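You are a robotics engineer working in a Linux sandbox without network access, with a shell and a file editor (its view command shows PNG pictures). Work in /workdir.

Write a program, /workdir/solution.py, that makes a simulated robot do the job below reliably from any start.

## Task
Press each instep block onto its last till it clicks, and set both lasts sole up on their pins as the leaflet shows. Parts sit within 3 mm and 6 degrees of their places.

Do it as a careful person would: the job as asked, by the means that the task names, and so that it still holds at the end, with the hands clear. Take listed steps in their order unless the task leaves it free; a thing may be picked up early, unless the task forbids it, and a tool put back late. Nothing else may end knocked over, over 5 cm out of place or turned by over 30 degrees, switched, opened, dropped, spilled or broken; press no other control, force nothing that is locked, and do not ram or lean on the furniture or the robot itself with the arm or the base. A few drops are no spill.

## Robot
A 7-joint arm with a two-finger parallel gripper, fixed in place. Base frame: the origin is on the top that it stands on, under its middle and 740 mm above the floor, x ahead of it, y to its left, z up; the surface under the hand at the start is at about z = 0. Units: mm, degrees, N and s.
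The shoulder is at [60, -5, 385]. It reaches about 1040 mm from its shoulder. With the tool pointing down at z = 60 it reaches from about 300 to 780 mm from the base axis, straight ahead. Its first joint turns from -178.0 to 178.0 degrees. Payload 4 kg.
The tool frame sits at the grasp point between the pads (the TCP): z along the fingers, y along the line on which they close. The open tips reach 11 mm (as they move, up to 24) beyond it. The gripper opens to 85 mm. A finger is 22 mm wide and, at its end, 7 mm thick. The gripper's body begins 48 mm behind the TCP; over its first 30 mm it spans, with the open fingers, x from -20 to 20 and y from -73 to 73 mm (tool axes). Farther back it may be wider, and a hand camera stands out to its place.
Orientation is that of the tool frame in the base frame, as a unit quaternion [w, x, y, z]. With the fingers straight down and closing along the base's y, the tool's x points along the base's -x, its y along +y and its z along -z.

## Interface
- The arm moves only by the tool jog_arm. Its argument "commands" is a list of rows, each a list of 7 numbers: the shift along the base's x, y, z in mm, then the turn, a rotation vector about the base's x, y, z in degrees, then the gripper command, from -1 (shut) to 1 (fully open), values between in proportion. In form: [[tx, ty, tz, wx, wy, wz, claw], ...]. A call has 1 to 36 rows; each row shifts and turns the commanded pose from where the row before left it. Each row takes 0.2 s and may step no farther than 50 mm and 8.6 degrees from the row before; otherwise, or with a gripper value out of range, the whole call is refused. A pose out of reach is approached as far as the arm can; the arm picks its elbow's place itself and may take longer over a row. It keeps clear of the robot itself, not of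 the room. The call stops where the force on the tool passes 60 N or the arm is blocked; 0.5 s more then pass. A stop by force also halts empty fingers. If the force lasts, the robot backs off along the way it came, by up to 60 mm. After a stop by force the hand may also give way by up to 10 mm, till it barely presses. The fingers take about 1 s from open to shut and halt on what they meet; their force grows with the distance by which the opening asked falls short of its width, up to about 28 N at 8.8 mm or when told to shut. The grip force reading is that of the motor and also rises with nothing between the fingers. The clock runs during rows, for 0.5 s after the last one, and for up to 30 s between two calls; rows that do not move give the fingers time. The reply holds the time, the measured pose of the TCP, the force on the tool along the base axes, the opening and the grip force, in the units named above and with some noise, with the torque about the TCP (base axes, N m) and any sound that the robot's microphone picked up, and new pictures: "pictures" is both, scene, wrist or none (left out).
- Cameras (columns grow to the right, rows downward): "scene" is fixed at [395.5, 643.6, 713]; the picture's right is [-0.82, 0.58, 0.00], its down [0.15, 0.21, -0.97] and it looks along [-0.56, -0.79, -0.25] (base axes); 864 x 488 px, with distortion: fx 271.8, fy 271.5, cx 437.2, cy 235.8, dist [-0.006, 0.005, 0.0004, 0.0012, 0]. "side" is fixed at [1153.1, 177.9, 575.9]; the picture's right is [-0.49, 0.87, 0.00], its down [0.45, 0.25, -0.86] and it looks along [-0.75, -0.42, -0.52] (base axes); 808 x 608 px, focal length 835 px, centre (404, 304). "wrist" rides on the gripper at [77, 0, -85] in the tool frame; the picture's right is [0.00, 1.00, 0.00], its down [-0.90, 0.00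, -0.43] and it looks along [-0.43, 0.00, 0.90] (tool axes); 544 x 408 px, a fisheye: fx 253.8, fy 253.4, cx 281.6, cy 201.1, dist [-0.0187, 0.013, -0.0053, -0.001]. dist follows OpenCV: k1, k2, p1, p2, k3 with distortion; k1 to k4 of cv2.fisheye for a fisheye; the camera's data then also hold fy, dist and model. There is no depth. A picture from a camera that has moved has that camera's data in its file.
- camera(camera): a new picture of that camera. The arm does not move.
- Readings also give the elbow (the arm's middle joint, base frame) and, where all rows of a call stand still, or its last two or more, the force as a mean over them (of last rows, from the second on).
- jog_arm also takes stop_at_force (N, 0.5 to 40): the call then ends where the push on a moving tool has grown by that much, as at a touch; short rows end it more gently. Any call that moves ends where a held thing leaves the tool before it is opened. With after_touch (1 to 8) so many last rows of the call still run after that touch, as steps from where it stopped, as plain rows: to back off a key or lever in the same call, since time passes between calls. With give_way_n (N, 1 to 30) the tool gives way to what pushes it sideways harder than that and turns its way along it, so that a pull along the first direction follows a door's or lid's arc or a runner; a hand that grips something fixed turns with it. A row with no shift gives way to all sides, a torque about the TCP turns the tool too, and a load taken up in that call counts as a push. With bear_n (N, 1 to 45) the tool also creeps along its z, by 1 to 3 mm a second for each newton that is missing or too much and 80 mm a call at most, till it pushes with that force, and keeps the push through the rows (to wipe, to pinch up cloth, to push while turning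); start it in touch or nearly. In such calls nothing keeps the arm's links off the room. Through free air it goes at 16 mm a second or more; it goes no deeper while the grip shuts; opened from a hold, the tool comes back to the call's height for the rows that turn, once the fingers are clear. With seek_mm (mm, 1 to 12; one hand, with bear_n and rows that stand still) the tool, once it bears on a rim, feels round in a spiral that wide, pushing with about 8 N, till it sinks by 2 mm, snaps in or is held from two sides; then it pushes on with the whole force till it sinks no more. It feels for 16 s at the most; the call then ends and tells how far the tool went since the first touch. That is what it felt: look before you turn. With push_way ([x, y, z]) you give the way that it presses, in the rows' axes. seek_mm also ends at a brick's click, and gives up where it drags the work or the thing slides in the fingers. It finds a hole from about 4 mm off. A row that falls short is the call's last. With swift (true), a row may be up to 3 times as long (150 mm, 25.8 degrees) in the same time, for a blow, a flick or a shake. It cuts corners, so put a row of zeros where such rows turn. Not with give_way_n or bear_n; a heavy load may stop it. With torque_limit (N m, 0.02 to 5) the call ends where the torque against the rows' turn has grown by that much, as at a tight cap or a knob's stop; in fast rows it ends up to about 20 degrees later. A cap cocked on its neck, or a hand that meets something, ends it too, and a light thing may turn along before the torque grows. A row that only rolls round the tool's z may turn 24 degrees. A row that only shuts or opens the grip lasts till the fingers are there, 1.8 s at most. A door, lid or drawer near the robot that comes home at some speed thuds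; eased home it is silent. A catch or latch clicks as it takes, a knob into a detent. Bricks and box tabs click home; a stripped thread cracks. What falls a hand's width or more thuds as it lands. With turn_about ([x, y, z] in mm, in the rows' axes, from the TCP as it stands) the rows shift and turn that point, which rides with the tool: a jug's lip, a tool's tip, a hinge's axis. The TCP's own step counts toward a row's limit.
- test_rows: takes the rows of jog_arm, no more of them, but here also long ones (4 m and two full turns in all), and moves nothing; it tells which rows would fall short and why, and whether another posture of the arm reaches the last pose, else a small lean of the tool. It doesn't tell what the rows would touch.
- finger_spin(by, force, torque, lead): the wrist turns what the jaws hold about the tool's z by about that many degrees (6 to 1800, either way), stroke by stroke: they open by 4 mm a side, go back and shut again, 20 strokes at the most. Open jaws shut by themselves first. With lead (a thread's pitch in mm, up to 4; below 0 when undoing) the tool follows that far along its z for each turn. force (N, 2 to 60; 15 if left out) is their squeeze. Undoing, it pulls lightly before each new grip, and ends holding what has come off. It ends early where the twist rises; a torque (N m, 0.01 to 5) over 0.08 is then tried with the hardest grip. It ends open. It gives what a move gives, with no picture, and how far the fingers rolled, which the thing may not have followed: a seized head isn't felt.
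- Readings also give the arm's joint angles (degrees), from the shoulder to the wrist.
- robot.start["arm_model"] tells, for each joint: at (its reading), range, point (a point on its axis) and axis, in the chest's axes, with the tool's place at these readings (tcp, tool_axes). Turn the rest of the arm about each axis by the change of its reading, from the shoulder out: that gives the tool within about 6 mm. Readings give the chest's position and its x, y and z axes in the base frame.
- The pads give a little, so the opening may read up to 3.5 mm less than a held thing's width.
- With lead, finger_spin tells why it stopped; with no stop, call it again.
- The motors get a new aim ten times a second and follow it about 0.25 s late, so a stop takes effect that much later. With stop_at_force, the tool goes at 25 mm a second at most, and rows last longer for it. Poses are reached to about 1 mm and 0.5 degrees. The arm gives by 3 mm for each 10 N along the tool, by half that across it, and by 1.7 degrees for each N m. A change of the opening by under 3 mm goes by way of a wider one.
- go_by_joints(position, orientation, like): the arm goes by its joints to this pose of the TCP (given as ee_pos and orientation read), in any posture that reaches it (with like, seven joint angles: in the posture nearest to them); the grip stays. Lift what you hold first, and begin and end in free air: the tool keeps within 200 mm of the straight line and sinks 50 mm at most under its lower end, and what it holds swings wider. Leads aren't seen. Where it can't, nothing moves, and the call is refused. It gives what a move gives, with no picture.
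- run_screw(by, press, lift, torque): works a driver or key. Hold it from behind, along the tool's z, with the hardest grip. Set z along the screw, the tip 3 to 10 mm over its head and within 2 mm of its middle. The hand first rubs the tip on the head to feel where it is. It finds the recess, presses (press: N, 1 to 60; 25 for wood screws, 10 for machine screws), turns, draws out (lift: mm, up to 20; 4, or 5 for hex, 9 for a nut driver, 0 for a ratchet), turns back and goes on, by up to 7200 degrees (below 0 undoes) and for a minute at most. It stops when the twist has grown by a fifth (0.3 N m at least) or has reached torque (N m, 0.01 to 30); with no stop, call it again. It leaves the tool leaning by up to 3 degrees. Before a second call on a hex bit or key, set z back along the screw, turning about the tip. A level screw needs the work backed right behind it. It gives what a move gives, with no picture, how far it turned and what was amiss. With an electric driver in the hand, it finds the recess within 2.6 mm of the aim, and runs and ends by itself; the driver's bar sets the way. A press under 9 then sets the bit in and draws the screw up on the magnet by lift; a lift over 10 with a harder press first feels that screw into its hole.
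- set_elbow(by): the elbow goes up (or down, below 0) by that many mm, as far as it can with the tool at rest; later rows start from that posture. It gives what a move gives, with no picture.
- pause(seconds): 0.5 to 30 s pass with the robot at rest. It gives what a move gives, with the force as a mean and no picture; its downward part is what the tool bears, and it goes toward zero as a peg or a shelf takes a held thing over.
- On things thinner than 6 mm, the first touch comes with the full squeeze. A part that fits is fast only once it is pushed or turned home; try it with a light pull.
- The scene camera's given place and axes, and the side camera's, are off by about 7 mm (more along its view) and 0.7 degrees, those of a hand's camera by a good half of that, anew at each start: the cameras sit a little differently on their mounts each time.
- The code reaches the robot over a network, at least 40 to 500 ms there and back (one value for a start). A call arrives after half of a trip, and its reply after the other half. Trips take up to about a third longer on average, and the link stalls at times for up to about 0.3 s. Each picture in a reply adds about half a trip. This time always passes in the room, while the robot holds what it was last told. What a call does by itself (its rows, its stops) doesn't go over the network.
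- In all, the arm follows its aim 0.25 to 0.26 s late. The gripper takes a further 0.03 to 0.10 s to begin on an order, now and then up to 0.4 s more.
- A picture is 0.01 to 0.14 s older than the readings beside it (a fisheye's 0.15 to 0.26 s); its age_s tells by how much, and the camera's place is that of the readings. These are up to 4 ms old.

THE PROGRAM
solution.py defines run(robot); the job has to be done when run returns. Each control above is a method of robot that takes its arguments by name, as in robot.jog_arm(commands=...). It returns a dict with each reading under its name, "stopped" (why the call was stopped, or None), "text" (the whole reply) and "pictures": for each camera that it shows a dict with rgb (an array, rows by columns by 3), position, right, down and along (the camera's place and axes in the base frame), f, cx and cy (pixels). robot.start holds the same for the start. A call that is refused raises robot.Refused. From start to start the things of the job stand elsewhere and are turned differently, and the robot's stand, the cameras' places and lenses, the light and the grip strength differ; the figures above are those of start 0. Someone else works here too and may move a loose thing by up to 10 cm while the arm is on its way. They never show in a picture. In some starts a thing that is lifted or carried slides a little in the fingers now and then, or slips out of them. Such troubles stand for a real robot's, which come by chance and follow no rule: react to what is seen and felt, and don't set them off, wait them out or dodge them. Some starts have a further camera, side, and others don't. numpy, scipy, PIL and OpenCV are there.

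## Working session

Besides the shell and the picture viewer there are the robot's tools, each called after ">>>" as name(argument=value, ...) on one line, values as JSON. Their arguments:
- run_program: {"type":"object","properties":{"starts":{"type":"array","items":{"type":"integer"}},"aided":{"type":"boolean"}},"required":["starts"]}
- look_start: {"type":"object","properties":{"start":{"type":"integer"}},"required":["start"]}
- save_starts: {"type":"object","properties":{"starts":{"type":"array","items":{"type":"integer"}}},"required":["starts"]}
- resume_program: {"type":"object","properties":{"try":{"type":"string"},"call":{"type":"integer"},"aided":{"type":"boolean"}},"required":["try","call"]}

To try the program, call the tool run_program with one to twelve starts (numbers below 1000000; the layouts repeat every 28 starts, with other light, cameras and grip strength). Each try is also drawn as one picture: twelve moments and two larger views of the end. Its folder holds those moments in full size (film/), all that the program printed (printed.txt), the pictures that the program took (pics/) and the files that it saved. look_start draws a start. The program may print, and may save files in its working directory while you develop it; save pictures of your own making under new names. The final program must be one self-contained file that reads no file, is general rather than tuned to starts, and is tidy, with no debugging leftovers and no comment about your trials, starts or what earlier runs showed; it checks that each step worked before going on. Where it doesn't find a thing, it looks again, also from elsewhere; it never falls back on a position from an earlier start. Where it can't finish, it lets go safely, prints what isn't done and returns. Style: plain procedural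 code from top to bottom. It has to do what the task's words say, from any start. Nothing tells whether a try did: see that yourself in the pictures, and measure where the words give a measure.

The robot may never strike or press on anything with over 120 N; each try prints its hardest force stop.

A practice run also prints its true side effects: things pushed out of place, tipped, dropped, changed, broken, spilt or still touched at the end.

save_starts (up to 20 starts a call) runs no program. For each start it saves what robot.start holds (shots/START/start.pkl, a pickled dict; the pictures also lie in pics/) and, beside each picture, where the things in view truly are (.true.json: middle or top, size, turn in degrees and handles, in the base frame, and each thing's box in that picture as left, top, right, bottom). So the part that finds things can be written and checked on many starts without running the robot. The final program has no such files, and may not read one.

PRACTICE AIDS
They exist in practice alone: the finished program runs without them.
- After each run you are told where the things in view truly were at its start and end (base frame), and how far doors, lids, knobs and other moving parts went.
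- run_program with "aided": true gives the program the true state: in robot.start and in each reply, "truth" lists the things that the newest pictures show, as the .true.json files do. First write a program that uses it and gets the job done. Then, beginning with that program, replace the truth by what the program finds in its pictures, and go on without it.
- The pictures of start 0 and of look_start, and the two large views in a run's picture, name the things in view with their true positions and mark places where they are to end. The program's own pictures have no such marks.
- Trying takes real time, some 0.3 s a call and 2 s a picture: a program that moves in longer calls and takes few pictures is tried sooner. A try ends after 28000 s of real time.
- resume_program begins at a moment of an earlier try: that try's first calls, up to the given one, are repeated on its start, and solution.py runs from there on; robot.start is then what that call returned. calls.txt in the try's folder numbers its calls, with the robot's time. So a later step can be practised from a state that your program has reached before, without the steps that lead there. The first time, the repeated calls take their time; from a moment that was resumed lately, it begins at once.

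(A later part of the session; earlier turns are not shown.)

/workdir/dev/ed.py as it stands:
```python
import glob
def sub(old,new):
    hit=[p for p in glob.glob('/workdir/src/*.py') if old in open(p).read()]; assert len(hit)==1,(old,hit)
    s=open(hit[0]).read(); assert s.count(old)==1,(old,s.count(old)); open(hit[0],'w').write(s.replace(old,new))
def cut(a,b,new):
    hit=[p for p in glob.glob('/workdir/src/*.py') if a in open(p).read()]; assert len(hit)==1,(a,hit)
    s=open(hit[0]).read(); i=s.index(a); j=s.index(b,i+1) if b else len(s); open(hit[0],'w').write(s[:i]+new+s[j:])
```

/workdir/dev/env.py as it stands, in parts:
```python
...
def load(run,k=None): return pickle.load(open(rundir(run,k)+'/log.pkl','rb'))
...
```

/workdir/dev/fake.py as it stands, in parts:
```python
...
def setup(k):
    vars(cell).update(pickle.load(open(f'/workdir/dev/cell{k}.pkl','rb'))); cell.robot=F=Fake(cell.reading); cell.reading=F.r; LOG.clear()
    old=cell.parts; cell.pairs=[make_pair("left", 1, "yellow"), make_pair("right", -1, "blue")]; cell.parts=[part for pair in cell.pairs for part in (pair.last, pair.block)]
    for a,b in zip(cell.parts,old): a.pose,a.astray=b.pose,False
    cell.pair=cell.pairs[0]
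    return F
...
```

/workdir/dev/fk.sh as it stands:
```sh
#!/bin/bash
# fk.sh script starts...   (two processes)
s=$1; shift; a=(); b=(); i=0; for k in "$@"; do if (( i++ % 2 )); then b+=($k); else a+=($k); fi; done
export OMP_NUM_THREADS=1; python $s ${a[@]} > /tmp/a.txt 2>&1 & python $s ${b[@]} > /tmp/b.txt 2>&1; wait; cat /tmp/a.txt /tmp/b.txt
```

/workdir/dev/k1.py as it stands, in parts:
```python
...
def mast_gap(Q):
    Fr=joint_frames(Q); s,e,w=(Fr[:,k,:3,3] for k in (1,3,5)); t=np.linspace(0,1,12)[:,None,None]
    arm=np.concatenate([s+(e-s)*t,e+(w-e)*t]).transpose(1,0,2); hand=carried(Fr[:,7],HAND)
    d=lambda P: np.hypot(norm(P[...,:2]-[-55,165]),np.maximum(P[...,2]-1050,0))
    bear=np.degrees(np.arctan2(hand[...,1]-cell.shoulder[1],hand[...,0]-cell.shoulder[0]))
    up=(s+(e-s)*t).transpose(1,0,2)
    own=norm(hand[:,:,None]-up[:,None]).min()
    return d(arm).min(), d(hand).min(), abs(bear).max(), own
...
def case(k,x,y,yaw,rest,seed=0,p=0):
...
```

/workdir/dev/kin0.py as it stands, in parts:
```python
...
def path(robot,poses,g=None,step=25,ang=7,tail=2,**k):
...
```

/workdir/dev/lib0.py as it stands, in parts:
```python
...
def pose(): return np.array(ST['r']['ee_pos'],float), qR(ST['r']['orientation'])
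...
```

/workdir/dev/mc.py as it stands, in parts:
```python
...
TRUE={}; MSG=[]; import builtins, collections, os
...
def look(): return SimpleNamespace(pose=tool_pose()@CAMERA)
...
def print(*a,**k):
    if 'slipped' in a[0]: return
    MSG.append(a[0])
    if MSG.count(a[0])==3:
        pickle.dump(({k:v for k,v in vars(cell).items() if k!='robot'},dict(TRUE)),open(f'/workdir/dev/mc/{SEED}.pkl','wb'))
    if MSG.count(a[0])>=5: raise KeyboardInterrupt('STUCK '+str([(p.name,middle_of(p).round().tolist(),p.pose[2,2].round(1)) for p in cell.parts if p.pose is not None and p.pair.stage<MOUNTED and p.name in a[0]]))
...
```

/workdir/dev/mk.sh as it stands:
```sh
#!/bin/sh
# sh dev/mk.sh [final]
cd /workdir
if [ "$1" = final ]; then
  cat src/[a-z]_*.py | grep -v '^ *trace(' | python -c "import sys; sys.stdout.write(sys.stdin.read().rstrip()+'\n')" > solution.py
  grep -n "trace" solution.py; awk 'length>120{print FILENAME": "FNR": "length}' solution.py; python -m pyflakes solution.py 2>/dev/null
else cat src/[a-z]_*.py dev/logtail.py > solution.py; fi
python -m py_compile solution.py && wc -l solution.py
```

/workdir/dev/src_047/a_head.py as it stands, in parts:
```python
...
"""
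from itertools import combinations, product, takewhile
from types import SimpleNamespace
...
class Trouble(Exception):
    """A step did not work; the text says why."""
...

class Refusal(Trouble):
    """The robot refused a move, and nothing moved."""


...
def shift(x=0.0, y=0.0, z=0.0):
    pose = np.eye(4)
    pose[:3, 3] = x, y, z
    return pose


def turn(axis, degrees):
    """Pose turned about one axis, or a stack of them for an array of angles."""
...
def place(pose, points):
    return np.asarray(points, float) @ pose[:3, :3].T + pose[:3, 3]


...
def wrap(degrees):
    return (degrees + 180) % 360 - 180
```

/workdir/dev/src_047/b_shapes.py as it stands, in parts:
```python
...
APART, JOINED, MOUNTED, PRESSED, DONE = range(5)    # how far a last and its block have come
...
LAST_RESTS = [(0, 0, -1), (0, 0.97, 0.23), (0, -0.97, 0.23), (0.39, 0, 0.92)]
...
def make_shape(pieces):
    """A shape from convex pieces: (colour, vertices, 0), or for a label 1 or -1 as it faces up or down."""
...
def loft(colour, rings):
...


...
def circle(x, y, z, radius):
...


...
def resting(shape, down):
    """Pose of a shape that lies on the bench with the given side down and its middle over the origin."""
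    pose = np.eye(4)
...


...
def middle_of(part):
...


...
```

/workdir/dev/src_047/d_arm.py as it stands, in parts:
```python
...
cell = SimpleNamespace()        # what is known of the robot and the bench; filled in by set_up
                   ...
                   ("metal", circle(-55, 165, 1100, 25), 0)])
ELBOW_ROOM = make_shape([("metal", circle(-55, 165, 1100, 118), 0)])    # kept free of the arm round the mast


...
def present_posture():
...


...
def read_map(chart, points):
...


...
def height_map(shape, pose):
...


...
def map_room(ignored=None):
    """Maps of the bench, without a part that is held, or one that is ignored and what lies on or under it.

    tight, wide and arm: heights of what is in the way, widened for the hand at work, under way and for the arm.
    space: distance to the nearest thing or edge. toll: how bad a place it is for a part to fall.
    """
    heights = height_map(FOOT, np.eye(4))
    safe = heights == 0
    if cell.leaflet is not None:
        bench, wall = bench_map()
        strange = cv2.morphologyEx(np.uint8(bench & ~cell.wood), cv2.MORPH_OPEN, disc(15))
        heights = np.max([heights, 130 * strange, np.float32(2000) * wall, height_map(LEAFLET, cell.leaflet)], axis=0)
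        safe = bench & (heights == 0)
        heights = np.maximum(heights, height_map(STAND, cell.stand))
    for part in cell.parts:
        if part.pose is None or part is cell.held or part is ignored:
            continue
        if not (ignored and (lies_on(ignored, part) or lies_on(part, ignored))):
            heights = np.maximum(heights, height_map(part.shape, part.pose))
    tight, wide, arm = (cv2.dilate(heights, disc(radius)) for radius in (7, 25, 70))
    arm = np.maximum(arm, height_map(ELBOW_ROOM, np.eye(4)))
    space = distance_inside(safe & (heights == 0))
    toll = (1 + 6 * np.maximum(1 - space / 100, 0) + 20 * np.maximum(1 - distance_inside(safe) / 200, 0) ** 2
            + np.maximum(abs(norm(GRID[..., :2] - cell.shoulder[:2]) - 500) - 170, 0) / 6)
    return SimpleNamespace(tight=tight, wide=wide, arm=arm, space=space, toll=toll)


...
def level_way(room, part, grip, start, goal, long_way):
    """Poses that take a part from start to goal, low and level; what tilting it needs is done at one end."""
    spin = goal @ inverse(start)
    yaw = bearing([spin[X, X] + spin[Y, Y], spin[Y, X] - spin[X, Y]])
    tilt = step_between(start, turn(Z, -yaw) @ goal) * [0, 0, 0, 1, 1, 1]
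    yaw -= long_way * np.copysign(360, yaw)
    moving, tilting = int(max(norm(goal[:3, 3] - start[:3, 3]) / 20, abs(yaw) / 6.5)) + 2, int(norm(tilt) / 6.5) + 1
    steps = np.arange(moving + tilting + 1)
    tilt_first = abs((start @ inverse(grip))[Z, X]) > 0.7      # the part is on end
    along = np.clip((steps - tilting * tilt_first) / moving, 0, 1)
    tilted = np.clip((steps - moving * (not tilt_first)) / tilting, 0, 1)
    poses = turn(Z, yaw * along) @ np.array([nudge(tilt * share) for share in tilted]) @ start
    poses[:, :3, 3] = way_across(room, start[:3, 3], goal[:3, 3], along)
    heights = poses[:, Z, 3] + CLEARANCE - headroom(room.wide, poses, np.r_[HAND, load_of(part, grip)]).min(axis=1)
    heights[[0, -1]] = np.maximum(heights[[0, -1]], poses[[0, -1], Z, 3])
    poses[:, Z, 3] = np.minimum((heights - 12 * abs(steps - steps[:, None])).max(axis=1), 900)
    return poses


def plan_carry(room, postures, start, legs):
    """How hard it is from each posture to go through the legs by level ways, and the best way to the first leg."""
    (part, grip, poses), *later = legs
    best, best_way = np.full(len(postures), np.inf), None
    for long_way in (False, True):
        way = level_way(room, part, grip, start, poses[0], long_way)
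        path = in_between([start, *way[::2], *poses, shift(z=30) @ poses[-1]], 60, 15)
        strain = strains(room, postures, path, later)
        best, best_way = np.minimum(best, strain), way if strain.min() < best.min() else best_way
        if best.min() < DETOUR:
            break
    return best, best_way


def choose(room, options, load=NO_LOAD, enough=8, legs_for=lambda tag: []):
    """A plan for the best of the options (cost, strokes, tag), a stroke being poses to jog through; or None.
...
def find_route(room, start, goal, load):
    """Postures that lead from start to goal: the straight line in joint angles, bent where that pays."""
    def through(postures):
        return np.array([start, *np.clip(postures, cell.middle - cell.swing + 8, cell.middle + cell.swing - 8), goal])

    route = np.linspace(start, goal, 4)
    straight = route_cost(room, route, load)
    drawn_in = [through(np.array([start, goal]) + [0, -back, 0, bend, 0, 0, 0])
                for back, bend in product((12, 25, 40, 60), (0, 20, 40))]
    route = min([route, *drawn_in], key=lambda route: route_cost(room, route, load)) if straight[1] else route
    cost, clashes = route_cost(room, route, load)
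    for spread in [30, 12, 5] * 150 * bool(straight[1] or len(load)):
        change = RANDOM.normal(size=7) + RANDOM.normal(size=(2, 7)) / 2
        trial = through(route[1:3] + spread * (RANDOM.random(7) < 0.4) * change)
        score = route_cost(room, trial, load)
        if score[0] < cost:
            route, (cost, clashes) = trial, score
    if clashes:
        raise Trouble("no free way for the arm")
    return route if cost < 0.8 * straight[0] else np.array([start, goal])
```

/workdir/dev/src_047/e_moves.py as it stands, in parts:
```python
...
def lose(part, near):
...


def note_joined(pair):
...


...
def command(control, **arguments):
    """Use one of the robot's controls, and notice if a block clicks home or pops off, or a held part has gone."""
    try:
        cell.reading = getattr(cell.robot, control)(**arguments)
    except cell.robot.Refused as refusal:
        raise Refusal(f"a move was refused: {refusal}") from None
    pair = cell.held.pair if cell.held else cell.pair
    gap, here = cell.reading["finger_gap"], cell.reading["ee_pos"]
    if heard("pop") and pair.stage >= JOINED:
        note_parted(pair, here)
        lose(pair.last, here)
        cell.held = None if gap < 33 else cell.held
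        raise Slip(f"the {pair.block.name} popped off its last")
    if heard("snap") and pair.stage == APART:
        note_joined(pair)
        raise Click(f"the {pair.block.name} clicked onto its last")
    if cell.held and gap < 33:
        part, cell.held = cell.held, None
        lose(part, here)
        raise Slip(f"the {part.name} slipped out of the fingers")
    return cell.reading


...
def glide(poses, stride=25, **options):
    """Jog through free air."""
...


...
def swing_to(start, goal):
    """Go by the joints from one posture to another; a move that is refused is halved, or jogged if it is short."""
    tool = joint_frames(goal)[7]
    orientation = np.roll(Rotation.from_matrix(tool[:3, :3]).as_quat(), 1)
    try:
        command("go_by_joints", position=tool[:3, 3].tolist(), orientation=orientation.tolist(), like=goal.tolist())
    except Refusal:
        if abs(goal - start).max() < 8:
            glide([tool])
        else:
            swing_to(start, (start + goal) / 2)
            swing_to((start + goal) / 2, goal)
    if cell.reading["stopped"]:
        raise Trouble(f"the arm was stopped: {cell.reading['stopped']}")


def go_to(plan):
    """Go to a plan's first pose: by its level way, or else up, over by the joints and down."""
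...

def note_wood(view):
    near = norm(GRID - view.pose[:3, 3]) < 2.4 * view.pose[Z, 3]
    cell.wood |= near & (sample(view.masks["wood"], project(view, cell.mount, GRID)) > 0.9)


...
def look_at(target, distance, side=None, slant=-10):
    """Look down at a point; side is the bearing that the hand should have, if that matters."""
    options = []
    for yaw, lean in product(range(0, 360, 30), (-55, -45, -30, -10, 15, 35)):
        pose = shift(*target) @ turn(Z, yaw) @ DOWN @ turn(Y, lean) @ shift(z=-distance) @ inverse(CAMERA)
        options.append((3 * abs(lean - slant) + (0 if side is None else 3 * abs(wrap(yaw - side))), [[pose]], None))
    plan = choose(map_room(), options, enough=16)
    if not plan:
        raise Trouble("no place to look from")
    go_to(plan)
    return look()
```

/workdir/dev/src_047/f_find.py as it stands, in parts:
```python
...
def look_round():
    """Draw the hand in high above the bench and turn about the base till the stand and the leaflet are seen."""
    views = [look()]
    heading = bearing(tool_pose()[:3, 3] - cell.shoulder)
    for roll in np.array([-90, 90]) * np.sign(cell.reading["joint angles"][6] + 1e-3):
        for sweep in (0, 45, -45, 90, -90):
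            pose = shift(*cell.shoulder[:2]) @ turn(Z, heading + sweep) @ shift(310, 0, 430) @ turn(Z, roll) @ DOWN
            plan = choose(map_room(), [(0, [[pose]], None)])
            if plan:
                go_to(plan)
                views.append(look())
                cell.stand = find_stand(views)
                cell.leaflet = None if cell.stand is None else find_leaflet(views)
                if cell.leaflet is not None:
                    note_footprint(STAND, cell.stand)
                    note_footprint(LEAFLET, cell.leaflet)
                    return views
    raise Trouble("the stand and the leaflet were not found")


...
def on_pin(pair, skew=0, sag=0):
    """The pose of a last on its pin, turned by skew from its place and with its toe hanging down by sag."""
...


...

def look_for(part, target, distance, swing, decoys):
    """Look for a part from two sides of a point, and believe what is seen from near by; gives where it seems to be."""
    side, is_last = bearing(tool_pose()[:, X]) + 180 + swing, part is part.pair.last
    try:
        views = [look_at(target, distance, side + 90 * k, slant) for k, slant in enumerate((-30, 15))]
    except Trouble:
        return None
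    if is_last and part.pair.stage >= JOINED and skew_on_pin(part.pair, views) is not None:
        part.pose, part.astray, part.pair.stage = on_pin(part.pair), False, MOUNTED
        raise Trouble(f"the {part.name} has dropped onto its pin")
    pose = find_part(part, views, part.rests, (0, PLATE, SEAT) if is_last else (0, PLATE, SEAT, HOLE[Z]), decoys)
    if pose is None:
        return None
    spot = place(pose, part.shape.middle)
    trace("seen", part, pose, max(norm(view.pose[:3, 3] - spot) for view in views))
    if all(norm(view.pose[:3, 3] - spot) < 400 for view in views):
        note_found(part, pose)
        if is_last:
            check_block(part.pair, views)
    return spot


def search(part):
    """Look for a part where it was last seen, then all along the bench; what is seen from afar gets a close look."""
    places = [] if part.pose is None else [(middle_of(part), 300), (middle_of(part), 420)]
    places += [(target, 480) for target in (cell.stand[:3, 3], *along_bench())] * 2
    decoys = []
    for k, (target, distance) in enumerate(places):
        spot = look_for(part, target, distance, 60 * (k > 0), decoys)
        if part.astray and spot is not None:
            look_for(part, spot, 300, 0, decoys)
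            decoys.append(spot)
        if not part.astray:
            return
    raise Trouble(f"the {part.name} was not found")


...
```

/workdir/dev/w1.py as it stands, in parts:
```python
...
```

```bash
cd /workdir; sed -n '340,420p' dev/keep/047_start7042/calls.txt | tr '\n' ';'; cat > dev/k2.py <<'E'
import sys
_b=sys.argv; sys.argv=['k2']; exec(open('/workdir/dev/k1.py').read()); sys.argv=_b
_la=look_at
def look_at(*a,**k):
    try: v=_la(*a,**k)
    except Trouble as e: builtins.print('   look_at failed',e,present_posture().round()); raise
    builtins.print('   look',v.pose[:3,3].round(),present_posture().round()); return v
for s in map(int,sys.argv[1:]):
    R=np.random.default_rng(s); P=0; F=setup(14); F.__class__=Watch; Lp,Rp=cell.pairs
    for pr in cell.pairs: note_joined(pr)
    Lp.stage=MOUNTED; Lp.last.pose=on_pin(Lp); cell.pair=Rp; Rp.setbacks=7
    TRUE[Rp.last.name]=shift(-78,475)@turn(Z,36)@resting(Rp.whole,LAST_RESTS[3]); lose(Rp.last,np.array([183,613,0]))
    try:
        look_at(middle_of(Rp.last),300,60+s*90,-30)
        search(Rp.last)
    except Trouble as e: builtins.print(e)
    builtins.print(s,np.round(F.worst))
E
python dev/k2.py 0 1 2 3
```

```text
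340 1009.5 s jog_arm;341 1011.4 s jog_arm;342 1014.0 s jog_arm;343 1020.1 s jog_arm;344 1022.2 s jog_arm;345 1023.6 s jog_arm;346 1026.2 s jog_arm;347 1028.3 s jog_arm;348 1031.8 s go_by_joints;349 1034.1 s go_by_joints;350 1037.5 s jog_arm;351 1039.4 s go_by_joints;352 1040.8 s jog_arm;353 1044.6 s go_by_joints;354 1048.1 s go_by_joints;355 1051.6 s go_by_joints;356 1055.1 s go_by_joints;357 1058.6 s go_by_joints;358 1059.9 s jog_arm;359 1063.2 s go_by_joints;360 1065.5 s go_by_joints;361 1066.8 s jog_arm;362 1070.6 s go_by_joints;363 1073.8 s go_by_joints;364 1075.1 s jog_arm;365 1078.6 s go_by_joints;366 1081.6 s go_by_joints;367 1084.8 s go_by_joints;368 1087.9 s go_by_joints;369 1089.2 s jog_arm;370 1093.8 s go_by_joints;371 1096.0 s go_by_joints;372 1098.0 s go_by_joints;373 1100.0 s jog_arm;374 1101.3 s jog_arm;375 1105.1 s go_by_joints;376 1108.5 s go_by_joints;377 1112.0 s go_by_joints;378 1115.5 s go_by_joints;379 1118.9 s go_by_joints;380 1120.3 s jog_arm;381 1125.0 s go_by_joints;382 1126.3 s jog_arm;383 1129.7 s go_by_joints;384 1132.8 s go_by_joints;385 1135.8 s go_by_joints;386 1138.9 s go_by_joints;387 1140.2 s jog_arm;388 1144.4 s go_by_joints;389 1146.8 s go_by_joints;390 1148.1 s jog_arm;391 1151.4 s go_by_joints;392 1154.4 s go_by_joints;393 1157.3 s go_by_joints;394 1160.2 s go_by_joints;395 1161.6 s jog_arm;396 1168.4 s go_by_joints;397 1172.0 s go_by_joints;398 1175.5 s go_by_joints;399 1178.9 s go_by_joints;400 1182.4 s go_by_joints;401 1186.0 s go_by_joints;402 1187.4 s jog_arm;403 1190.3 s go_by_joints;404 1192.8 s go_by_joints;405 1194.1 s jog_arm;406 1198.3 s go_by_joints;407 1201.3 s go_by_joints;408 1204.3 s go_by_joints;409 1205.6 s jog_arm;410 1208.5 s go_by_joints;411 1209.8 s jog_arm;412 1214.5 s go_by_joints;413 1217.9 s go_by_joints;414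 1221.2 s go_by_joints;415 1222.5 s jog_arm;416 1226.0 s go_by_joints;417 1229.2 s go_by_joints;418 1232.3 s go_by_joints;419 1235.5 s go_by_joints;420 1236.8 s jog_arm;   look [108. 483. 294.] [ 73.  42. -15.  83.  15.  53. 148.]
   look [108. 483. 294.] [ 73.  42. -15.  83.  15.  53. 148.]
   look [228. 587. 330.] [  85.   57.   -0.   49.   14.   81. -119.]
   look [ 52. 400. 283.] [  85.   32.  -18.  106.    9.   40. -137.]
   look_at failed no free way for the arm [  85.   32.  -18.  106.    9.   40. -137.]
   look [246. 649. 448.] [ 83.  41.   0.  59.  13.  71. -57.]
   look [237. 519. 440.] [ 51.  28.   0. 101. -53.  49. 105.]
   look [ 11. 463. 416.] [89. 24.  0. 88.  5. 67. 89.]
   look [251. 380. 473.] [  85.   37.   30.   67.  -10.   94. -148.]
   look [534. 408. 416.] [  45.   57.   -0.   28.   -3.   92. -135.]
   look [471. 540. 464.] [ 50.  30.   0.  92. -20.  20.  27.]
   look [-52. 388. 416.] [ 54.  18. -63. 109.  17.  68.  -4.]
   look [175. 242. 464.] [ 25.  31. -37.  97.  -3.  92. 147.]
   look [251. 223. 416.] [  56.    9.    0.  110.   -3.   57. -144.]
   look [127. 463. 464.] [  85.   34.  -34.   90.   53.   88. -133.]
   look [471. 540. 464.] [  62.   31.   18.   92.  136.  -24. -134.]
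   look [534. 524. 464.] [  34.   41.    0.   70.  137.  -52. -102.]
   look [-226.  350.  339.] [ 88.  47. -73.  97.  40.  91. -21.]
   look [130. 288. 464.] [ 42.  39. -47.  88.   8. 100. 148.]
the right last was not found
0 [119.  96. 136. 187.]
   look [313. 538. 294.] [ 70.  49.   0.  66.  -5.  64. -98.]
   look [313. 538. 294.] [ 70.  49.   0.  66.  -5.  64. -98.]
   look [144. 546. 324.] [  80.   36.  -17.  121.  112.   32. -137.]
   look [ -3. 605. 283.] [ 85.  47. -27.  78.  18.  63. -54.]
   look [-11. 436. 313.] [ 72.  35.   0. 125. 102. -40. -32.]
1 [130. 188. 107. 234.]
   look [258. 743. 294.] [ 76.  71.   0.  18.  -1.  95. -16.]
   look [258. 743. 294.] [ 76.  71.   0.  18.  -1.  95. -16.]
   look [250. 574. 324.] [ 52.  55.   0.  71. -44.  68. 120.]
   look [-208.  550.  283.] [ 84.  59. -61.  77.  51.  78.   3.]
   look [-104.  430.  319.] [ 71.  58. -62.  79.  36.  77. 108.]
2 [131. 238. 120. 268.]
   look [ 53. 688. 294.] [86. 58. -0. 47.  4. 77. 63.]
   look [ 53. 688. 294.] [86. 58. -0. 47.  4. 77. 63.]
   look [157. 568. 330.] [ 71.  69. -32.  26.  23. 103. 156.]
   look [288. 431. 398.] [  68.   33.    0.   78.   -4.   67. -126.]
   look [ 89. 559. 440.] [  87.   36.  -34.   93.   65.   71. -117.]
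   look [ 52. 550. 283.] [ 80.  44. -29.  87.  18.  56. -82.]
   look [-104.  520.  319.] [ 79.  34. -36. 109.  32.  31. -13.]
3 [124. 199. 115. 234.]
```

```bash
cd /workdir; ls -d runs/*5615*; cat > dev/k3.py <<'E'
import sys
_b=sys.argv; sys.argv=['k2']; exec(open('/workdir/dev/k1.py').read()); sys.argv=_b
import os
for d in sorted(glob.glob('/workdir/runs/*')):
    if not os.path.exists(d+'/log.pkl') or int(d.split('/')[-1][:3])<29: continue
    log=pickle.load(open(d+'/log.pkl','rb'))
    if not any(isinstance(r,str) for _,_,r in log): continue
    setup(int(d.split('start')[1])%28)
    builtins.print(d); last=None
    for i,(n,k,r) in enumerate(log):
        if isinstance(r,str):
            q=np.array(last['joint angles']); 
            if 'like' in k:
                g=np.array(k['like']); builtins.print('  ',i,n,q.round(),'->',g.round(),np.round(mast_gap(q[None])),np.round(mast_gap(g[None])),np.round(k['position']),r[:100])
            else: builtins.print('  ',i,n,r[:100])
        else: last=r
E
timeout 500 python dev/k3.py
```

```text
runs/039_start5615
runs/041_start5615
/workdir/runs/031_start15
   26 go_by_joints [ 96.  26. 121. 118. -36.  86. 125.] -> [ 92.  26. 107. 112. -38.  90. 121.] [ 98. 288.  39. 173.] [111. 291.  45. 191.] [302. 148. 398.] it found no way there; nothing moved
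/workdir/runs/039_start5615
   4 go_by_joints [ 80.   0.  -1. 102.  -0.  78.  90.] -> [78.  9.  2. 92. -2. 79. 42.] [138. 134. 101. 239.] [148. 206.  90. 273.] [134. 372. 432.] it found no way there; nothing moved
   6 go_by_joints [79.  5. -0. 97. -1. 78. 66.] -> [78.  9.  2. 92. -2. 79. 42.] [144. 172.  95. 260.] [148. 206.  90. 273.] [134. 372. 432.] it found no way there; nothing moved
   8 go_by_joints [79.  7.  1. 94. -2. 78. 54.] -> [78.  9.  2. 92. -2. 79. 42.] [146. 192.  92. 271.] [148. 206.  90. 273.] [134. 372. 432.] it found no way there; nothing moved
   9 go_by_joints [79.  7.  1. 94. -2. 78. 54.] -> [79.  8.  1. 93. -2. 79. 48.] [146. 192.  92. 271.] [147. 198.  91. 273.] [129. 364. 432.] it found no way there; nothing moved
   13 go_by_joints [ 76.   0.  -3. 102.  -0.  78.  90.] -> [75.  9.  0. 92. -2. 79. 42.] [144. 142.  98. 239.] [154. 213.  88. 273.] [146. 368. 432.] it found no way there; nothing moved
/workdir/runs/041_start5615
   4 go_by_joints [ 81.   0.  -1. 102.   0.  78.  90.] -> [79.  9.  2. 92. -2. 79. 42.] [138. 134. 101. 238.] [148. 206.  90. 273.] [134. 372. 432.] it found no way there; nothing moved
   6 go_by_joints [80.  5.  0. 97. -1. 78. 66.] -> [79.  9.  2. 92. -2. 79. 42.] [143. 174.  95. 261.] [148. 206.  90. 273.] [134. 372. 432.] it found no way there; nothing moved
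   8 go_by_joints [79.  7.  1. 94. -2. 79. 54.] -> [79.  9.  2. 92. -2. 79. 42.] [146. 192.  92. 271.] [148. 206.  90. 273.] [134. 372. 432.] it found no way there; nothing moved
   9 go_by_joints [79.  7.  1. 94. -2. 79. 54.] -> [79.  8.  1. 93. -2. 79. 48.] [146. 192.  92. 271.] [147. 198.  91. 273.] [129. 364. 433.] it found no way there; nothing moved
```

```bash
cd /workdir; python - <<'E'
exec(open('dev/ed.py').read())
sub('''class Refusal(Trouble):
    """The robot refused a move, and nothing moved."""''','''class NoWay(Trouble):
    """No route was found for a move, or the robot refused it."""''')
sub('raise Refusal(f"a move was refused','raise NoWay(f"a move was refused')
sub('raise Trouble("no free way for the arm")','raise NoWay("no free way for the arm")')
sub('''; a move that is refused is halved, or jogged if it is short."""''','''; a long move that is refused is tried in halves."""''')
sub('''    except Refusal:
        if abs(goal - start).max() < 8:
            glide([tool])
        else:
            swing_to(start, (start + goal) / 2)
            swing_to((start + goal) / 2, goal)
''','''    except NoWay:
        if abs(goal - start).max() < 16:
            raise
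        swing_to(start, (start + goal) / 2)
        swing_to((start + goal) / 2, goal)
''')
sub('''def note_wood(view):''','''def go_to_one_of(options):
    """Go to the best of the options to which there is a way; tells whether there was one."""
    for _ in range(5):
        plan = choose(map_room(), options, enough=16)
        if not plan:
            break
        try:
            go_to(plan)
            return True
        except NoWay:
            options = [(cost, strokes, tag) for cost, strokes, tag in options if tag != plan.tag]
    return False


def note_wood(view):''')
cut('''        options.append((3 * abs(lean - slant)''','''    return look()

''','''        cost = 3 * abs(lean - slant) + (0 if side is None else 3 * abs(wrap(yaw - side)))
        options.append((cost, [[pose]], (yaw, lean)))
    if not go_to_one_of(options):
        raise NoWay("no place to look from")
''')
sub('''            plan = choose(map_room(), [(0, [[pose]], None)])
            if plan:
                go_to(plan)
                views.append(look())''','''            if go_to_one_of([(0, [[pose]], None)]):
                views.append(look())''')
sub('''    try:
        views = [look_at(target, distance, side + 90 * k, slant) for k, slant in enumerate((-30, 15))]
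    except Trouble:
        return None
''','''    views = [look_at(target, distance, side + 90 * k, slant) for k, slant in enumerate((-30, 15))]
''')
sub('def look_for(part, target, distance, swing, decoys):','def look_for(part, target, distance, swing=0, decoys=()):')
sub('''        spot = look_for(part, target, distance, 60 * (k > 0), decoys)
        if part.astray and spot is not None:
            look_for(part, spot, 300, 0, decoys)
            decoys.append(spot)
''','''        with suppress(NoWay):
            spot = look_for(part, target, distance, 60 * (k > 0), decoys)
            if part.astray and spot is not None:
                look_for(part, spot, 300)
                decoys.append(spot)
''')
sub('from itertools import','from contextlib import suppress\nfrom itertools import')
sub('''ELBOW_ROOM = make_shape([("metal", circle(-55, 165, 1100, 118), 0)])    # kept free of the arm round the mast
''','''# Kept free of the arm and of the hand, so that neither goes round the mast or behind the robot.
ELBOW_ROOM = make_shape([("metal", np.r_[circle(-55, 165, 2000, 118), [[-800, 850, 2000]]], 0)])
REAR = make_shape(loft("metal", [np.array([[x, -y, 2000], [x, y, 2000]]) for x, y in ((-55, 165), (-800, 850))]))
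''')
sub('''    arm = np.maximum(arm, height_map(ELBOW_ROOM, np.eye(4)))
''','''    wide, arm = np.maximum(wide, height_map(REAR, np.eye(4))), np.maximum(arm, height_map(ELBOW_ROOM, np.eye(4)))
''')
E
grep -n "Refusal" src/*.py dev/*.py | grep -v "src_\|solution_"; python dev/k2.py 0; bash dev/fk.sh dev/k1.py 0 1 2 3 4 5 6 7
```

```text
   look [108. 483. 294.] [ 73.  42. -15.  83.  15.  53. 148.]
   look [108. 483. 294.] [ 73.  42. -15.  83.  15.  53. 148.]
   look [228. 587. 330.] [  85.   57.   -0.   49.   14.   81. -119.]
   look [ 52. 400. 283.] [  85.   32.  -18.  106.    9.   40. -137.]
   look [-52. 520. 319.] [ 83.  40. -48. 104.  56.  54. -99.]
0 [128. 194. 119. 273.]
0 14 (-78, 475, 36, 3) ok [4, 4] worst [127. 166. 128. 247.] joints 0 drag 0 calls 48 {} 2s
2 14 (-78, 475, 36, 3) ok [4, 4] worst [130. 166. 128. 247.] joints 0 drag 0 calls 48 {} 2s
4 14 (-78, 475, 36, 3) ok [4, 4] worst [121. 166. 132. 247.] joints 0 drag 0 calls 48 {} 2s
6 14 (-78, 475, 36, 3) ok [4, 4] worst [128. 166. 124. 247.] joints 0 drag 0 calls 48 {} 2s
1 14 (-78, 475, 216, 3) ok [4, 4] worst [124. 255. 121. 260.] joints 0 drag 0 calls 29 {} 1s
3 14 (-78, 475, 216, 3) ok [4, 4] worst [128. 111. 123. 228.] joints 0 drag 0 calls 29 {} 1s
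5 14 (-78, 475, 216, 3) ok [4, 4] worst [126. 172. 125. 261.] joints 0 drag 0 calls 27 {} 1s
7 14 (-78, 475, 216, 3) ok [4, 4] worst [131. 245. 124. 261.] joints 0 drag 0 calls 29 {} 1s
```

```bash
cd /workdir; python - <<'E'
exec(open('dev/ed.py').read())
sub('''    poses[:, Z, 3] = np.minimum((heights - 12 * abs(steps - steps[:, None])).max(axis=1), 900)
''','''    poses[:, Z, 3] = (heights - 12 * abs(steps - steps[:, None])).max(axis=1)
''')
sub('''        way = level_way(room, part, grip, start, poses[0], long_way)
''','''        way = level_way(room, part, grip, start, poses[0], long_way)
        if way[:, Z, 3].max() > 600:        # it leads through something too tall to pass over
            continue
''')
E
time bash dev/fk.sh dev/fake.py $(seq 0 27) | sort -n; bash dev/fk.sh dev/w1.py $(seq 0 27) | sort -n | tr '\n' ' '
```

```text
0 L26/134 L40/134 L26/109 -153 L29/167 L26/109 -153 L33/167 calls 88 gj 16 top 0 carry 2809 off 0 margin 19  5s
1 L28/129 move yellow br263 L9/58 L37/134 L44/139 -153 L36/167 L24/109 -153 L28/167 calls 111 gj 26 top 0 carry 3290 off 0 margin 10  7s
2 move yellow br226 L10/58 L35/129 L36/134 L23/109 -153 L39/167 L23/109 -153 L34/167 calls 111 gj 26 top 0 carry 2954 off 0 margin 13  7s
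3 L32/134 move left r760 L14/60 move yellow br271 L8/58 L35/134 L40/139 -153 L33/167 L22/109 -153 L43/167 calls 119 gj 24 top 0 carry 3587 off 0 margin 13  7s
4 L28/129 move left r326 L25/61 L37/134 L32/109 -153 L28/167 L21/109 -153 L36/167 calls 115 gj 30 top 0 carry 3123 off 0 margin 8  7s
5 move right r275 L19/89 L38/129 move yellow br241 L10/58 L39/131 L30/109 -153 L42/167 L23/109 -153 L37/167 calls 122 gj 26 top 0 carry 3446 off 0 margin 11  8s
6 L11/129 move left r801 L21/69 L33/129 L38/138 -153 L31/167 L24/122 -153 L28/167 calls 105 gj 20 top 0 carry 2968 off 0 margin 6  7s
7 move right r368 L18/138 move blue br798 L14/60 L31/129 L37/134 L23/109 -153 L30/167 L25/109 -153 L28/167 calls 123 gj 29 top 0 carry 3082 off 0 margin 16  8s
8 L18/129 move right r269 L19/63 move blue br804 DRAG search L39/131 L32/109 -153 L29/167 L21/109 -153 L35/167 calls 118 gj 26 top 0 carry 3081 off 0 margin 13  7s
9 L23/131 L31/134 L27/109 -153 L33/167 L23/109 -153 L29/167 calls 88 gj 15 top 0 carry 2792 off 0 margin 11  5s
10 move right r256 L25/143 L19/129 move left r654 L5/61 move yellow br252 L9/58 L42/148 L23/109 -153 L32/167 L28/109 -153 L28/167 calls 135 gj 31 top 0 carry 3407 off 0 margin 10  8s
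11 move blue br766 L16/59 L24/134 L30/134 L28/109 -153 L30/167 L25/109 -153 L44/167 calls 102 gj 21 top 0 carry 2857 off 0 margin 10  11s
12 L24/134 move right r265 L12/60 L45/134 L19/109 -153 L42/167 L41/109 -153 L34/167 calls 111 gj 25 top 0 carry 2893 off 0 margin 8  7s
13 L28/134 move right r340 L26/61 move blue br758 L13/58 L36/134 L41/133 -153 L28/167 L21/109 -153 L34/167 calls 128 gj 33 top 0 carry 3757 off 0 margin 8  8s
14 move blue br780 L26/122 L18/134 move left r697 L26/67 L28/129 JOINTS -153 JOINTS L40/109 -153 L51/209 calls 129 gj 35 top 189 carry 3392 off 0 margin 8  16s
15 move right r398 L17/88 move blue br755 L19/95 L35/134 L28/131 L39/138 -153 L33/167 L23/164 -153 L35/167 calls 116 gj 21 top 0 carry 4080 off 0 margin 6  11s
16 move blue br832 L16/69 L23/134 move yellow br259 L8/58 L37/134 L35/139 -153 L32/167 L29/109 -153 L29/167 calls 116 gj 21 top 0 carry 3678 off 0 margin 10  7s
17 L27/134 L35/134 L28/109 -153 L35/167 L42/181 -153 L35/209 calls 97 gj 21 top 0 carry 3453 off 0 margin 14  9s
18 L31/134 move left r575 L9/66 move yellow br259 L8/58 L37/134 L39/139 -153 L32/167 L22/109 -153 L42/167 calls 123 gj 26 top 0 carry 3554 off 0 margin 6  7s
19 move blue br798 L12/59 L22/134 move yellow br265 L13/58 L30/134 L34/139 -153 L43/167 L32/109 -153 L29/167 calls 120 gj 24 top 0 carry 3679 off 0 margin 9  8s
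20 move right r689 L25/84 move blue br274 L10/146 L34/134 move left r332 L38/63 move yellow br730 L8/58 L25/129 L19/109 -153 L40/167 L29/109 -153 L43/177 calls 154 gj 38 top 0 carry 3350 off 0 margin 13  9s
21 L20/129 move right r265 L13/60 move blue br833 L19/60 L21/129 L30/122 -153 L28/167 L32/109 -153 L42/176 calls 115 gj 22 top 0 carry 2922 off 0 margin 15  7s
22 L33/129 L38/134 L26/109 -153 L33/167 L22/109 -153 L28/167 calls 88 gj 16 top 0 carry 2955 off 0 margin 13  5s
23 move right r341 L13/85 L45/134 move yellow br246 L9/59 L38/134 L48/109 -153 L44/167 L23/123 -153 L35/167 calls 126 gj 29 top 0 carry 3439 off 0 margin 8  11s
24 L32/134 move yellow br275 L9/58 L36/134 L35/139 -153 L45/167 L25/109 -153 L28/167 calls 106 gj 21 top 0 carry 3306 off 0 margin 10  6s
25 move right r272 L25/182 move blue br764 L9/58 L43/134 move yellow br254 L33/135 L15/129 L26/109 -153 L43/167 L50/181 -153 L46/189 calls 135 gj 29 top 0 carry 4390 off 0 margin 11  8s
26 move yellow br257 L9/58 L35/134 move right r249 L18/79 move blue br793 L13/85 L22/129 L46/139 -153 L40/167 L24/164 -153 L31/167 calls 143 gj 36 top 0 carry 4009 off 0 margin 9  9s
27 move yellow br240 L13/59 L31/134 L32/134 L46/156 -153 L42/167 L25/109 -153 L34/167 calls 100 gj 16 top 0 carry 4149 off 0 margin 10  10s
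0 [(True, 225), (True, 225)] 1 [(True, 225), (True, 225)] 2 [(True, 225), (True, 225)] 3 [(True, 225), (True, 225)] 4 [(True, 225), (True, 225)] 5 [(True, 225), (True, 225)] 6 [(True, 225), (True, 225)] 7 [(True, 225), (True, 225)] 8 [(True, 225), (True, 225)] 9 [(True, 225), (True, 225)] 10 [(True, 225), (True, 225)] 11 [(True, 225), (True, 225)] 12 [(True, 225), (True, 225)] 13 [(True, 225), (True, 225)] 14 [(True, 225), (True, 225)] 15 [(True, 225), (True, 225)] 16 [(True, 225), (True, 225)] 17 [(True, 225), (True, 225)] 18 [(True, 225), (True, 225)] 19 [(True, 225), (True, 225)] 20 [(True, 225), (True, 225)] 21 [(True, 225), (True, 225)] 22 [(True, 225), (True, 225)] 23 [(True, 225), (True, 225)] 24 [(True, 225), (True, 225)] 25 [(True, 225), (True, 225)] 26 [(True, 225), (True, 225)] 27 [(True, 225), (True, 225)] 
real	1m55.725s
user	3m41.004s
sys	0m0.793s
```

```bash
cd /workdir; cat > dev/k4.py <<'E'
import sys
_b=sys.argv; sys.argv=['k2']; exec(open('/workdir/dev/k1.py').read()); sys.argv=_b
for s in map(int,sys.argv[1:]):
    g=np.random.default_rng(s); k=[14,15,14,20,11,14,15,9,5][s%9]; setup(k)
    for pr in cell.pairs: note_joined(pr)
    Lp,Rp=cell.pairs; Lp.last.pose=on_pin(Lp); room=map_room(Rp.last)
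    while True:
        b=g.uniform(75,125) if k>10 else g.uniform(-130,-85); r=g.uniform(250,720); x,y=(cell.shoulder+r*turn(Z,b)[:3,0])[:2].round().astype(int).tolist(); yaw=int(g.integers(360)); rest=int(g.integers(4))
        if read_map(room.space,place(shift(x,y)@turn(Z,yaw)@resting(Rp.whole,LAST_RESTS[rest]),Rp.whole.points)).min()>5: break
    builtins.print('b%d r%d'%(b,r),end=' '); case(k,x,y,yaw,rest,s)
E
time timeout 570 bash dev/fk.sh dev/k4.py $(seq 100 171) | cut -c1-260
```

```text
b77 r707 100 15 (217, 690, 341, 2) ok [4, 4] worst [114. 223. 113. 226.] joints 0 drag 0 calls 56 {} 7s
b87 r301 102 20 (75, 301, 153, 1) ok [4, 4] worst [129.  90. 126. 204.] joints 0 drag 0 calls 57 {} 5s
b111 r444 104 14 (-104, 412, 350, 2) ok [4, 4] worst [112. 103. 127. 230.] joints 3 drag 0 calls 84 {} 12s
b-85 r268 106 9 (80, -268, 74, 0) ok [4, 4] worst [201. 356. 126. 176.] joints 0 drag 0 calls 49 {} 4s
b92 r362 108 14 (44, 362, 297, 0) ok [4, 4] worst [112. 169. 115. 225.] joints 2 drag 0 calls 66 {} 10s
b100 r362 110 14 (-3, 357, 85, 3) ok [4, 4] worst [130. 114. 123. 220.] joints 0 drag 0 calls 44 {} 2s
b80 r646 112 11 (163, 638, 237, 3) ok [4, 4] worst [118. 261. 108. 209.] joints 0 drag 0 calls 47 {} 2s
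b96 r491 114 15 (2, 488, 7, 3) ok [4, 4] worst [114. 201. 123. 258.] joints 0 drag 0 calls 29 {} 1s
b-102 r309 116 5 (-8, -302, 230, 3) ok [4, 4] worst [201. 308. 125. 175.] joints 0 drag 0 calls 48 {} 2s
b85 r499 118 15 (97, 498, 20, 0) ok [4, 4] worst [108. 208. 115. 258.] joints 0 drag 0 calls 35 {} 5s
b102 r425 120 20 (-30, 416, 113, 3) ok [4, 4] worst [121. 165. 124. 260.] joints 0 drag 0 calls 44 {} 2s
b116 r332 122 14 (-87, 298, 198, 1) ok [4, 4] worst [112.  56. 130. 206.] joints 2 drag 0 calls 66 {} 9s
b-96 r558 124 9 (-2, -555, 330, 3) ok [4, 4] worst [201. 446. 126. 231.] joints 0 drag 0 calls 27 {} 1s
b75 r692 126 14 (236, 670, 246, 0) ok [4, 4] worst [112. 197. 109. 219.] joints 2 drag 0 calls 47 {} 7s
b107 r471 128 14 (-85, 449, 321, 1) ok [4, 4] worst [112.  98. 121. 223.] joints 3 drag 0 calls 65 {} 10s
b95 r604 130 11 (4, 601, 346, 1) ok [4, 4] worst [122. 162. 110. 210.] joints 0 drag 0 calls 67 {} 8s
b82 r628 132 15 (146, 622, 56, 2) ok [4, 4] worst [106. 213. 115. 249.] joints 0 drag 0 calls 55 {} 7s
b-86 r487 134 5 (90, -486, 148, 2) ok [4, 4] worst [201. 321. 104. 156.] joints 0 drag 0 calls 58 {} 4s
b93 r642 136 15 (20, 642, 236, 2) ok [4, 4] worst [109. 207. 116. 236.] joints 0 drag 0 calls 58 {} 7s
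b107 r329 138 20 (-39, 314, 63, 0) ok [4, 4] worst [126.  55. 126. 184.] joints 0 drag 0 calls 37 {} 3s
b86 r534 140 14 (96, 533, 143, 2) ok [4, 4] worst [112. 216. 117. 240.] joints 2 drag 0 calls 62 {} 9s
b-128 r300 142 9 (-129, -234, 162, 2) ok [4, 4] worst [201. 353. 131. 200.] joints 1 drag 0 calls 62 {} 5s
b82 r336 144 14 (103, 334, 147, 2) ok [4, 4] worst [112.  77. 120. 213.] joints 2 drag 0 calls 64 {} 10s
b115 r428 146 14 (-121, 388, 351, 1) ok [4, 4] worst [111.  92. 130. 217.] joints 2 drag 0 calls 62 {} 10s
b78 r687 148 11 (197, 674, 264, 1) ok [4, 4] worst [129. 261.  93. 209.] joints 0 drag 0 calls 73 {} 10s
b75 r687 150 15 (235, 665, 68, 3) ok [4, 4] worst [115. 200. 115. 258.] joints 0 drag 0 calls 30 {} 1s
b-88 r424 152 5 (68, -425, 185, 1) ok [4, 4] worst [201. 308. 118. 185.] joints 0 drag 0 calls 60 {} 5s
b84 r676 154 15 (119, 674, 273, 0) ok [4, 4] worst [104. 215. 115. 234.] joints 0 drag 0 calls 37 {} 6s
b78 r370 156 20 (133, 363, 153, 3) ok [4, 4] worst [148. 103. 108. 238.] joints 0 drag 0 calls 30 {} 1s
b80 r282 158 14 (108, 278, 349, 1) ok [4, 4] worst [112. 121. 109. 195.] joints 2 drag 0 calls 70 {} 10s
b-105 r527 160 9 (-77, -509, 58, 1) ok [4, 4] worst [201. 462. 129. 218.] joints 0 drag 0 calls 60 {} 5s
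b87 r349 162 14 (78, 349, 155, 2) ok [4, 4] worst [112. 104. 114. 212.] joints 2 drag 0 calls 73 {} 10s
b83 r331 164 14 (100, 329, 335, 3) ok [4, 4] worst [118. 143. 114. 232.] joints 0 drag 0 calls 32 {} 2s
b86 r692 166 11 (101, 692, 153, 2) ok [4, 4] worst [113. 223. 103. 201.] joints 0 drag 0 calls 73 {} 11s
b88 r268 168 15 (67, 268, 187, 3) ok [4, 4] worst [101.  97. 116. 209.] joints 0 drag 1 calls 45 {} 2s
b-86 r337 170 5 (80, -337, 272, 3) ok [4, 4] worst [201. 308. 128. 181.] joints 0 drag 0 calls 44 {} 2s
b122 r418 101 14 (-163, 355, 48, 3) ok [4, 4] worst [122.  80. 130. 244.] joints 1 drag 0 calls 46 {} 3s
b90 r355 103 11 (56, 355, 258, 0) ok [4, 4] worst [139.  82. 121. 201.] joints 0 drag 0 calls 56 {} 8s
b100 r436 105 15 (-18, 429, 95, 0) ok [4, 4] worst [115. 189. 119. 258.] joints 0 drag 0 calls 37 {} 6s
b-93 r357 107 5 (40, -357, 130, 0) ok [4, 4] worst [201. 308. 112. 185.] joints 0 drag 0 calls 50 {} 4s
b91 r531 109 15 (45, 531, 4, 0) ok [4, 4] worst [108. 216. 115. 258.] joints 0 drag 0 calls 40 {} 6s
b82 r329 111 20 (102, 327, 256, 2) ok [4, 4] worst [121.  69. 119. 200.] joints 0 drag 0 calls 75 {} 6s
b78 r320 113 14 (124, 314, 278, 0) ok [4, 4] worst [112. 167. 112. 226.] joints 2 drag 0 calls 65 {} 9s
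b-98 r533 115 9 (-18, -528, 95, 2) ok [4, 4] worst [201. 470. 132. 231.] joints 0 drag 0 calls 57 {} 4s
b93 r491 117 14 (34, 491, 42, 1) ok [4, 4] worst [112.  99. 126. 192.] joints 2 drag 0 calls 62 {} 9s
b82 r605 119 14 (143, 600, 87, 0) ok [4, 4] worst [112. 158. 109. 202.] joints 2 drag 0 calls 57 {} 9s
b97 r431 121 11 (6, 428, 46, 0) ok [4, 4] worst [144. 153. 123. 210.] joints 0 drag 0 calls 41 {} 7s
b84 r332 123 15 (93, 331, 125, 3) ok [4, 4] worst [102.  77. 124. 223.] joints 0 drag 0 calls 46 {} 2s
b-121 r297 125 5 (-97, -252, 81, 3) ok [4, 4] worst [201. 308. 132. 180.] joints 0 drag 1 calls 48 {} 2s
b77 r681 127 15 (209, 665, 166, 0) ok [4, 4] worst [108. 219. 114. 249.] joints 0 drag 0 calls 35 {} 5s
b94 r359 129 20 (34, 359, 257, 3) ok [4, 4] worst [119.  73. 115. 194.] joints 0 drag 0 calls 31 {} 1s
b107 r532 131 14 (-98, 508, 232, 2) ok [4, 4] worst [112.  67. 127. 204.] joints 2 drag 0 calls 78 {} 10s
b-86 r490 133 9 (93, -490, 84, 1) ok [4, 4] worst [201. 462. 129. 218.] joints 0 drag 0 calls 60 {} 4s
b102 r381 135 14 (-22, 373, 104, 3) ok [4, 4] worst [124. 127. 128. 236.] joints 0 drag 0 calls 46 {} 2s
b117 r379 137 14 (-117, 335, 300, 1) ok [4, 4] worst [112.  62. 128. 199.] joints 3 drag 0 calls 68 {} 11s
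b95 r521 139 11 (7, 519, 225, 0) ok [4, 4] worst [128. 173. 128. 201.] joints 0 drag 0 calls 40 {} 8s
b84 r503 141 15 (112, 501, 309, 2) ok [4, 4] worst [105.  90. 116. 231.] joints 0 drag 0 calls 72 {} 8s
b-112 r304 143 5 (-57, -281, 26, 1) ok [4, 4] worst [201. 308. 127. 184.] joints 0 drag 1 calls 73 {} 6s
b105 r376 145 15 (-38, 363, 78, 3) ok [4, 4] worst [110. 115. 129. 247.] joints 0 drag 0 calls 44 {} 2s
b80 r576 147 20 (160, 568, 225, 1) ok [4, 4] worst [119. 239. 105. 255.] joints 0 drag 0 calls 58 {} 4s
b111 r465 149 14 (-113, 431, 200, 0) ok [4, 4] worst [112. 179. 123. 239.] joints 2 drag 0 calls 62 {} 9s
b-107 r419 151 9 (-69, -399, 341, 2) ok [4, 4] worst [201. 488. 127. 231.] joints 0 drag 0 calls 72 {} 5s
b94 r523 153 14 (21, 522, 41, 3) ok [4, 4] worst [129. 195. 120. 261.] joints 0 drag 0 calls 28 {} 1s
b90 r640 155 14 (54, 640, 216, 1) ok [4, 4] worst [112. 148. 115. 235.] joints 2 drag 0 calls 69 {} 11s
b88 r655 157 11 (81, 655, 153, 1) ok [4, 4] worst [120. 203. 110. 209.] joints 0 drag 0 calls 78 {} 11s
b89 r715 159 15 (66, 715, 176, 1) ok [4, 4] worst [109. 189. 118. 258.] joints 0 drag 0 calls 64 {} 8s
b-94 r364 161 5 (32, -363, 28, 1) ok [4, 4] worst [201. 308. 121. 185.] joints 0 drag 0 calls 60 {} 5s
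b93 r289 163 15 (43, 289, 166, 2) ok [4, 4] worst [103.  87. 127. 228.] joints 0 drag 0 calls 74 {} 8s
b98 r521 165 20 (-14, 516, 239, 3) ok [4, 4] worst [128. 101. 109. 219.] joints 0 drag 0 calls 49 {} 2s
b82 r624 167 14 (139, 619, 357, 1) ok [4, 4] worst [112. 156. 111. 220.] joints 2 drag 0 calls 66 {} 10s
b-108 r608 169 9 (-134, -577, 80, 1) ok [4, 4] worst [201. 408. 131. 217.] joints 1 drag 0 calls 62 {} 5s
b80 r606 171 14 (164, 598, 175, 2) ok [4, 4] worst [112. 156. 110. 190.] joints 2 drag 0 calls 67 {} 10s
real	3m42.939s
user	7m4.117s
sys	0m1.098s
```

```bash
cd /workdir; sh dev/mk.sh final; rm -rf dev/src_048; cp -r src dev/src_048; cp solution.py dev/solution_048.py; diff dev/solution_047.py solution.py
```

```text
1831 solution.py
4a5
> from contextlib import suppress
27,28c28,29
< class Refusal(Trouble):
<     """The robot refused a move, and nothing moved."""
---
> class NoWay(Trouble):
>     """No route was found for a move, or the robot refused it."""
539c540,542
< ELBOW_ROOM = make_shape([("metal", circle(-55, 165, 1100, 118), 0)])    # kept free of the arm round the mast
---
> # Kept free of the arm and of the hand, so that neither goes round the mast or behind the robot.
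> ELBOW_ROOM = make_shape([("metal", np.r_[circle(-55, 165, 2000, 118), [[-800, 850, 2000]]], 0)])
> REAR = make_shape(loft("metal", [np.array([[x, -y, 2000], [x, y, 2000]]) for x, y in ((-55, 165), (-800, 850))]))
677c680
<     arm = np.maximum(arm, height_map(ELBOW_ROOM, np.eye(4)))
---
>     wide, arm = np.maximum(wide, height_map(REAR, np.eye(4))), np.maximum(arm, height_map(ELBOW_ROOM, np.eye(4)))
771c774
<     poses[:, Z, 3] = np.minimum((heights - 12 * abs(steps - steps[:, None])).max(axis=1), 900)
---
>     poses[:, Z, 3] = (heights - 12 * abs(steps - steps[:, None])).max(axis=1)
780a784,785
>         if way[:, Z, 3].max() > 600:        # it leads through something too tall to pass over
>             continue
854c859
<         raise Trouble("no free way for the arm")
---
>         raise NoWay("no free way for the arm")
879c884
<         raise Refusal(f"a move was refused: {refusal}") from None
---
>         raise NoWay(f"a move was refused: {refusal}") from None
952c957
<     """Go by the joints from one posture to another; a move that is refused is halved, or jogged if it is short."""
---
>     """Go by the joints from one posture to another; a long move that is refused is tried in halves."""
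957,962c962,966
<     except Refusal:
<         if abs(goal - start).max() < 8:
<             glide([tool])
<         else:
<             swing_to(start, (start + goal) / 2)
<             swing_to((start + goal) / 2, goal)
---
>     except NoWay:
>         if abs(goal - start).max() < 16:
>             raise
>         swing_to(start, (start + goal) / 2)
>         swing_to((start + goal) / 2, goal)
983a988,1001
> def go_to_one_of(options):
>     """Go to the best of the options to which there is a way; tells whether there was one."""
>     for _ in range(5):
>         plan = choose(map_room(), options, enough=16)
>         if not plan:
>             break
>         try:
>             go_to(plan)
>             return True
>         except NoWay:
>             options = [(cost, strokes, tag) for cost, strokes, tag in options if tag != plan.tag]
>     return False
> 
> 
1002,1006c1020,1023
<         options.append((3 * abs(lean - slant) + (0 if side is None else 3 * abs(wrap(yaw - side))), [[pose]], None))
<     plan = choose(map_room(), options, enough=16)
<     if not plan:
<         raise Trouble("no place to look from")
<     go_to(plan)
---
>         cost = 3 * abs(lean - slant) + (0 if side is None else 3 * abs(wrap(yaw - side)))
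>         options.append((cost, [[pose]], (yaw, lean)))
>     if not go_to_one_of(options):
>         raise NoWay("no place to look from")
1056,1058c1073
<             plan = choose(map_room(), [(0, [[pose]], None)])
<             if plan:
<                 go_to(plan)
---
>             if go_to_one_of([(0, [[pose]], None)]):
1189c1204
< def look_for(part, target, distance, swing, decoys):
---
> def look_for(part, target, distance, swing=0, decoys=()):
1192,1195c1207
<     try:
<         views = [look_at(target, distance, side + 90 * k, slant) for k, slant in enumerate((-30, 15))]
<     except Trouble:
<         return None
---
>     views = [look_at(target, distance, side + 90 * k, slant) for k, slant in enumerate((-30, 15))]
1216,1219c1228,1232
<         spot = look_for(part, target, distance, 60 * (k > 0), decoys)
<         if part.astray and spot is not None:
<             look_for(part, spot, 300, 0, decoys)
<             decoys.append(spot)
---
>         with suppress(NoWay):
>             spot = look_for(part, target, distance, 60 * (k > 0), decoys)
>             if part.astray and spot is not None:
>                 look_for(part, spot, 300)
>                 decoys.append(spot)
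```

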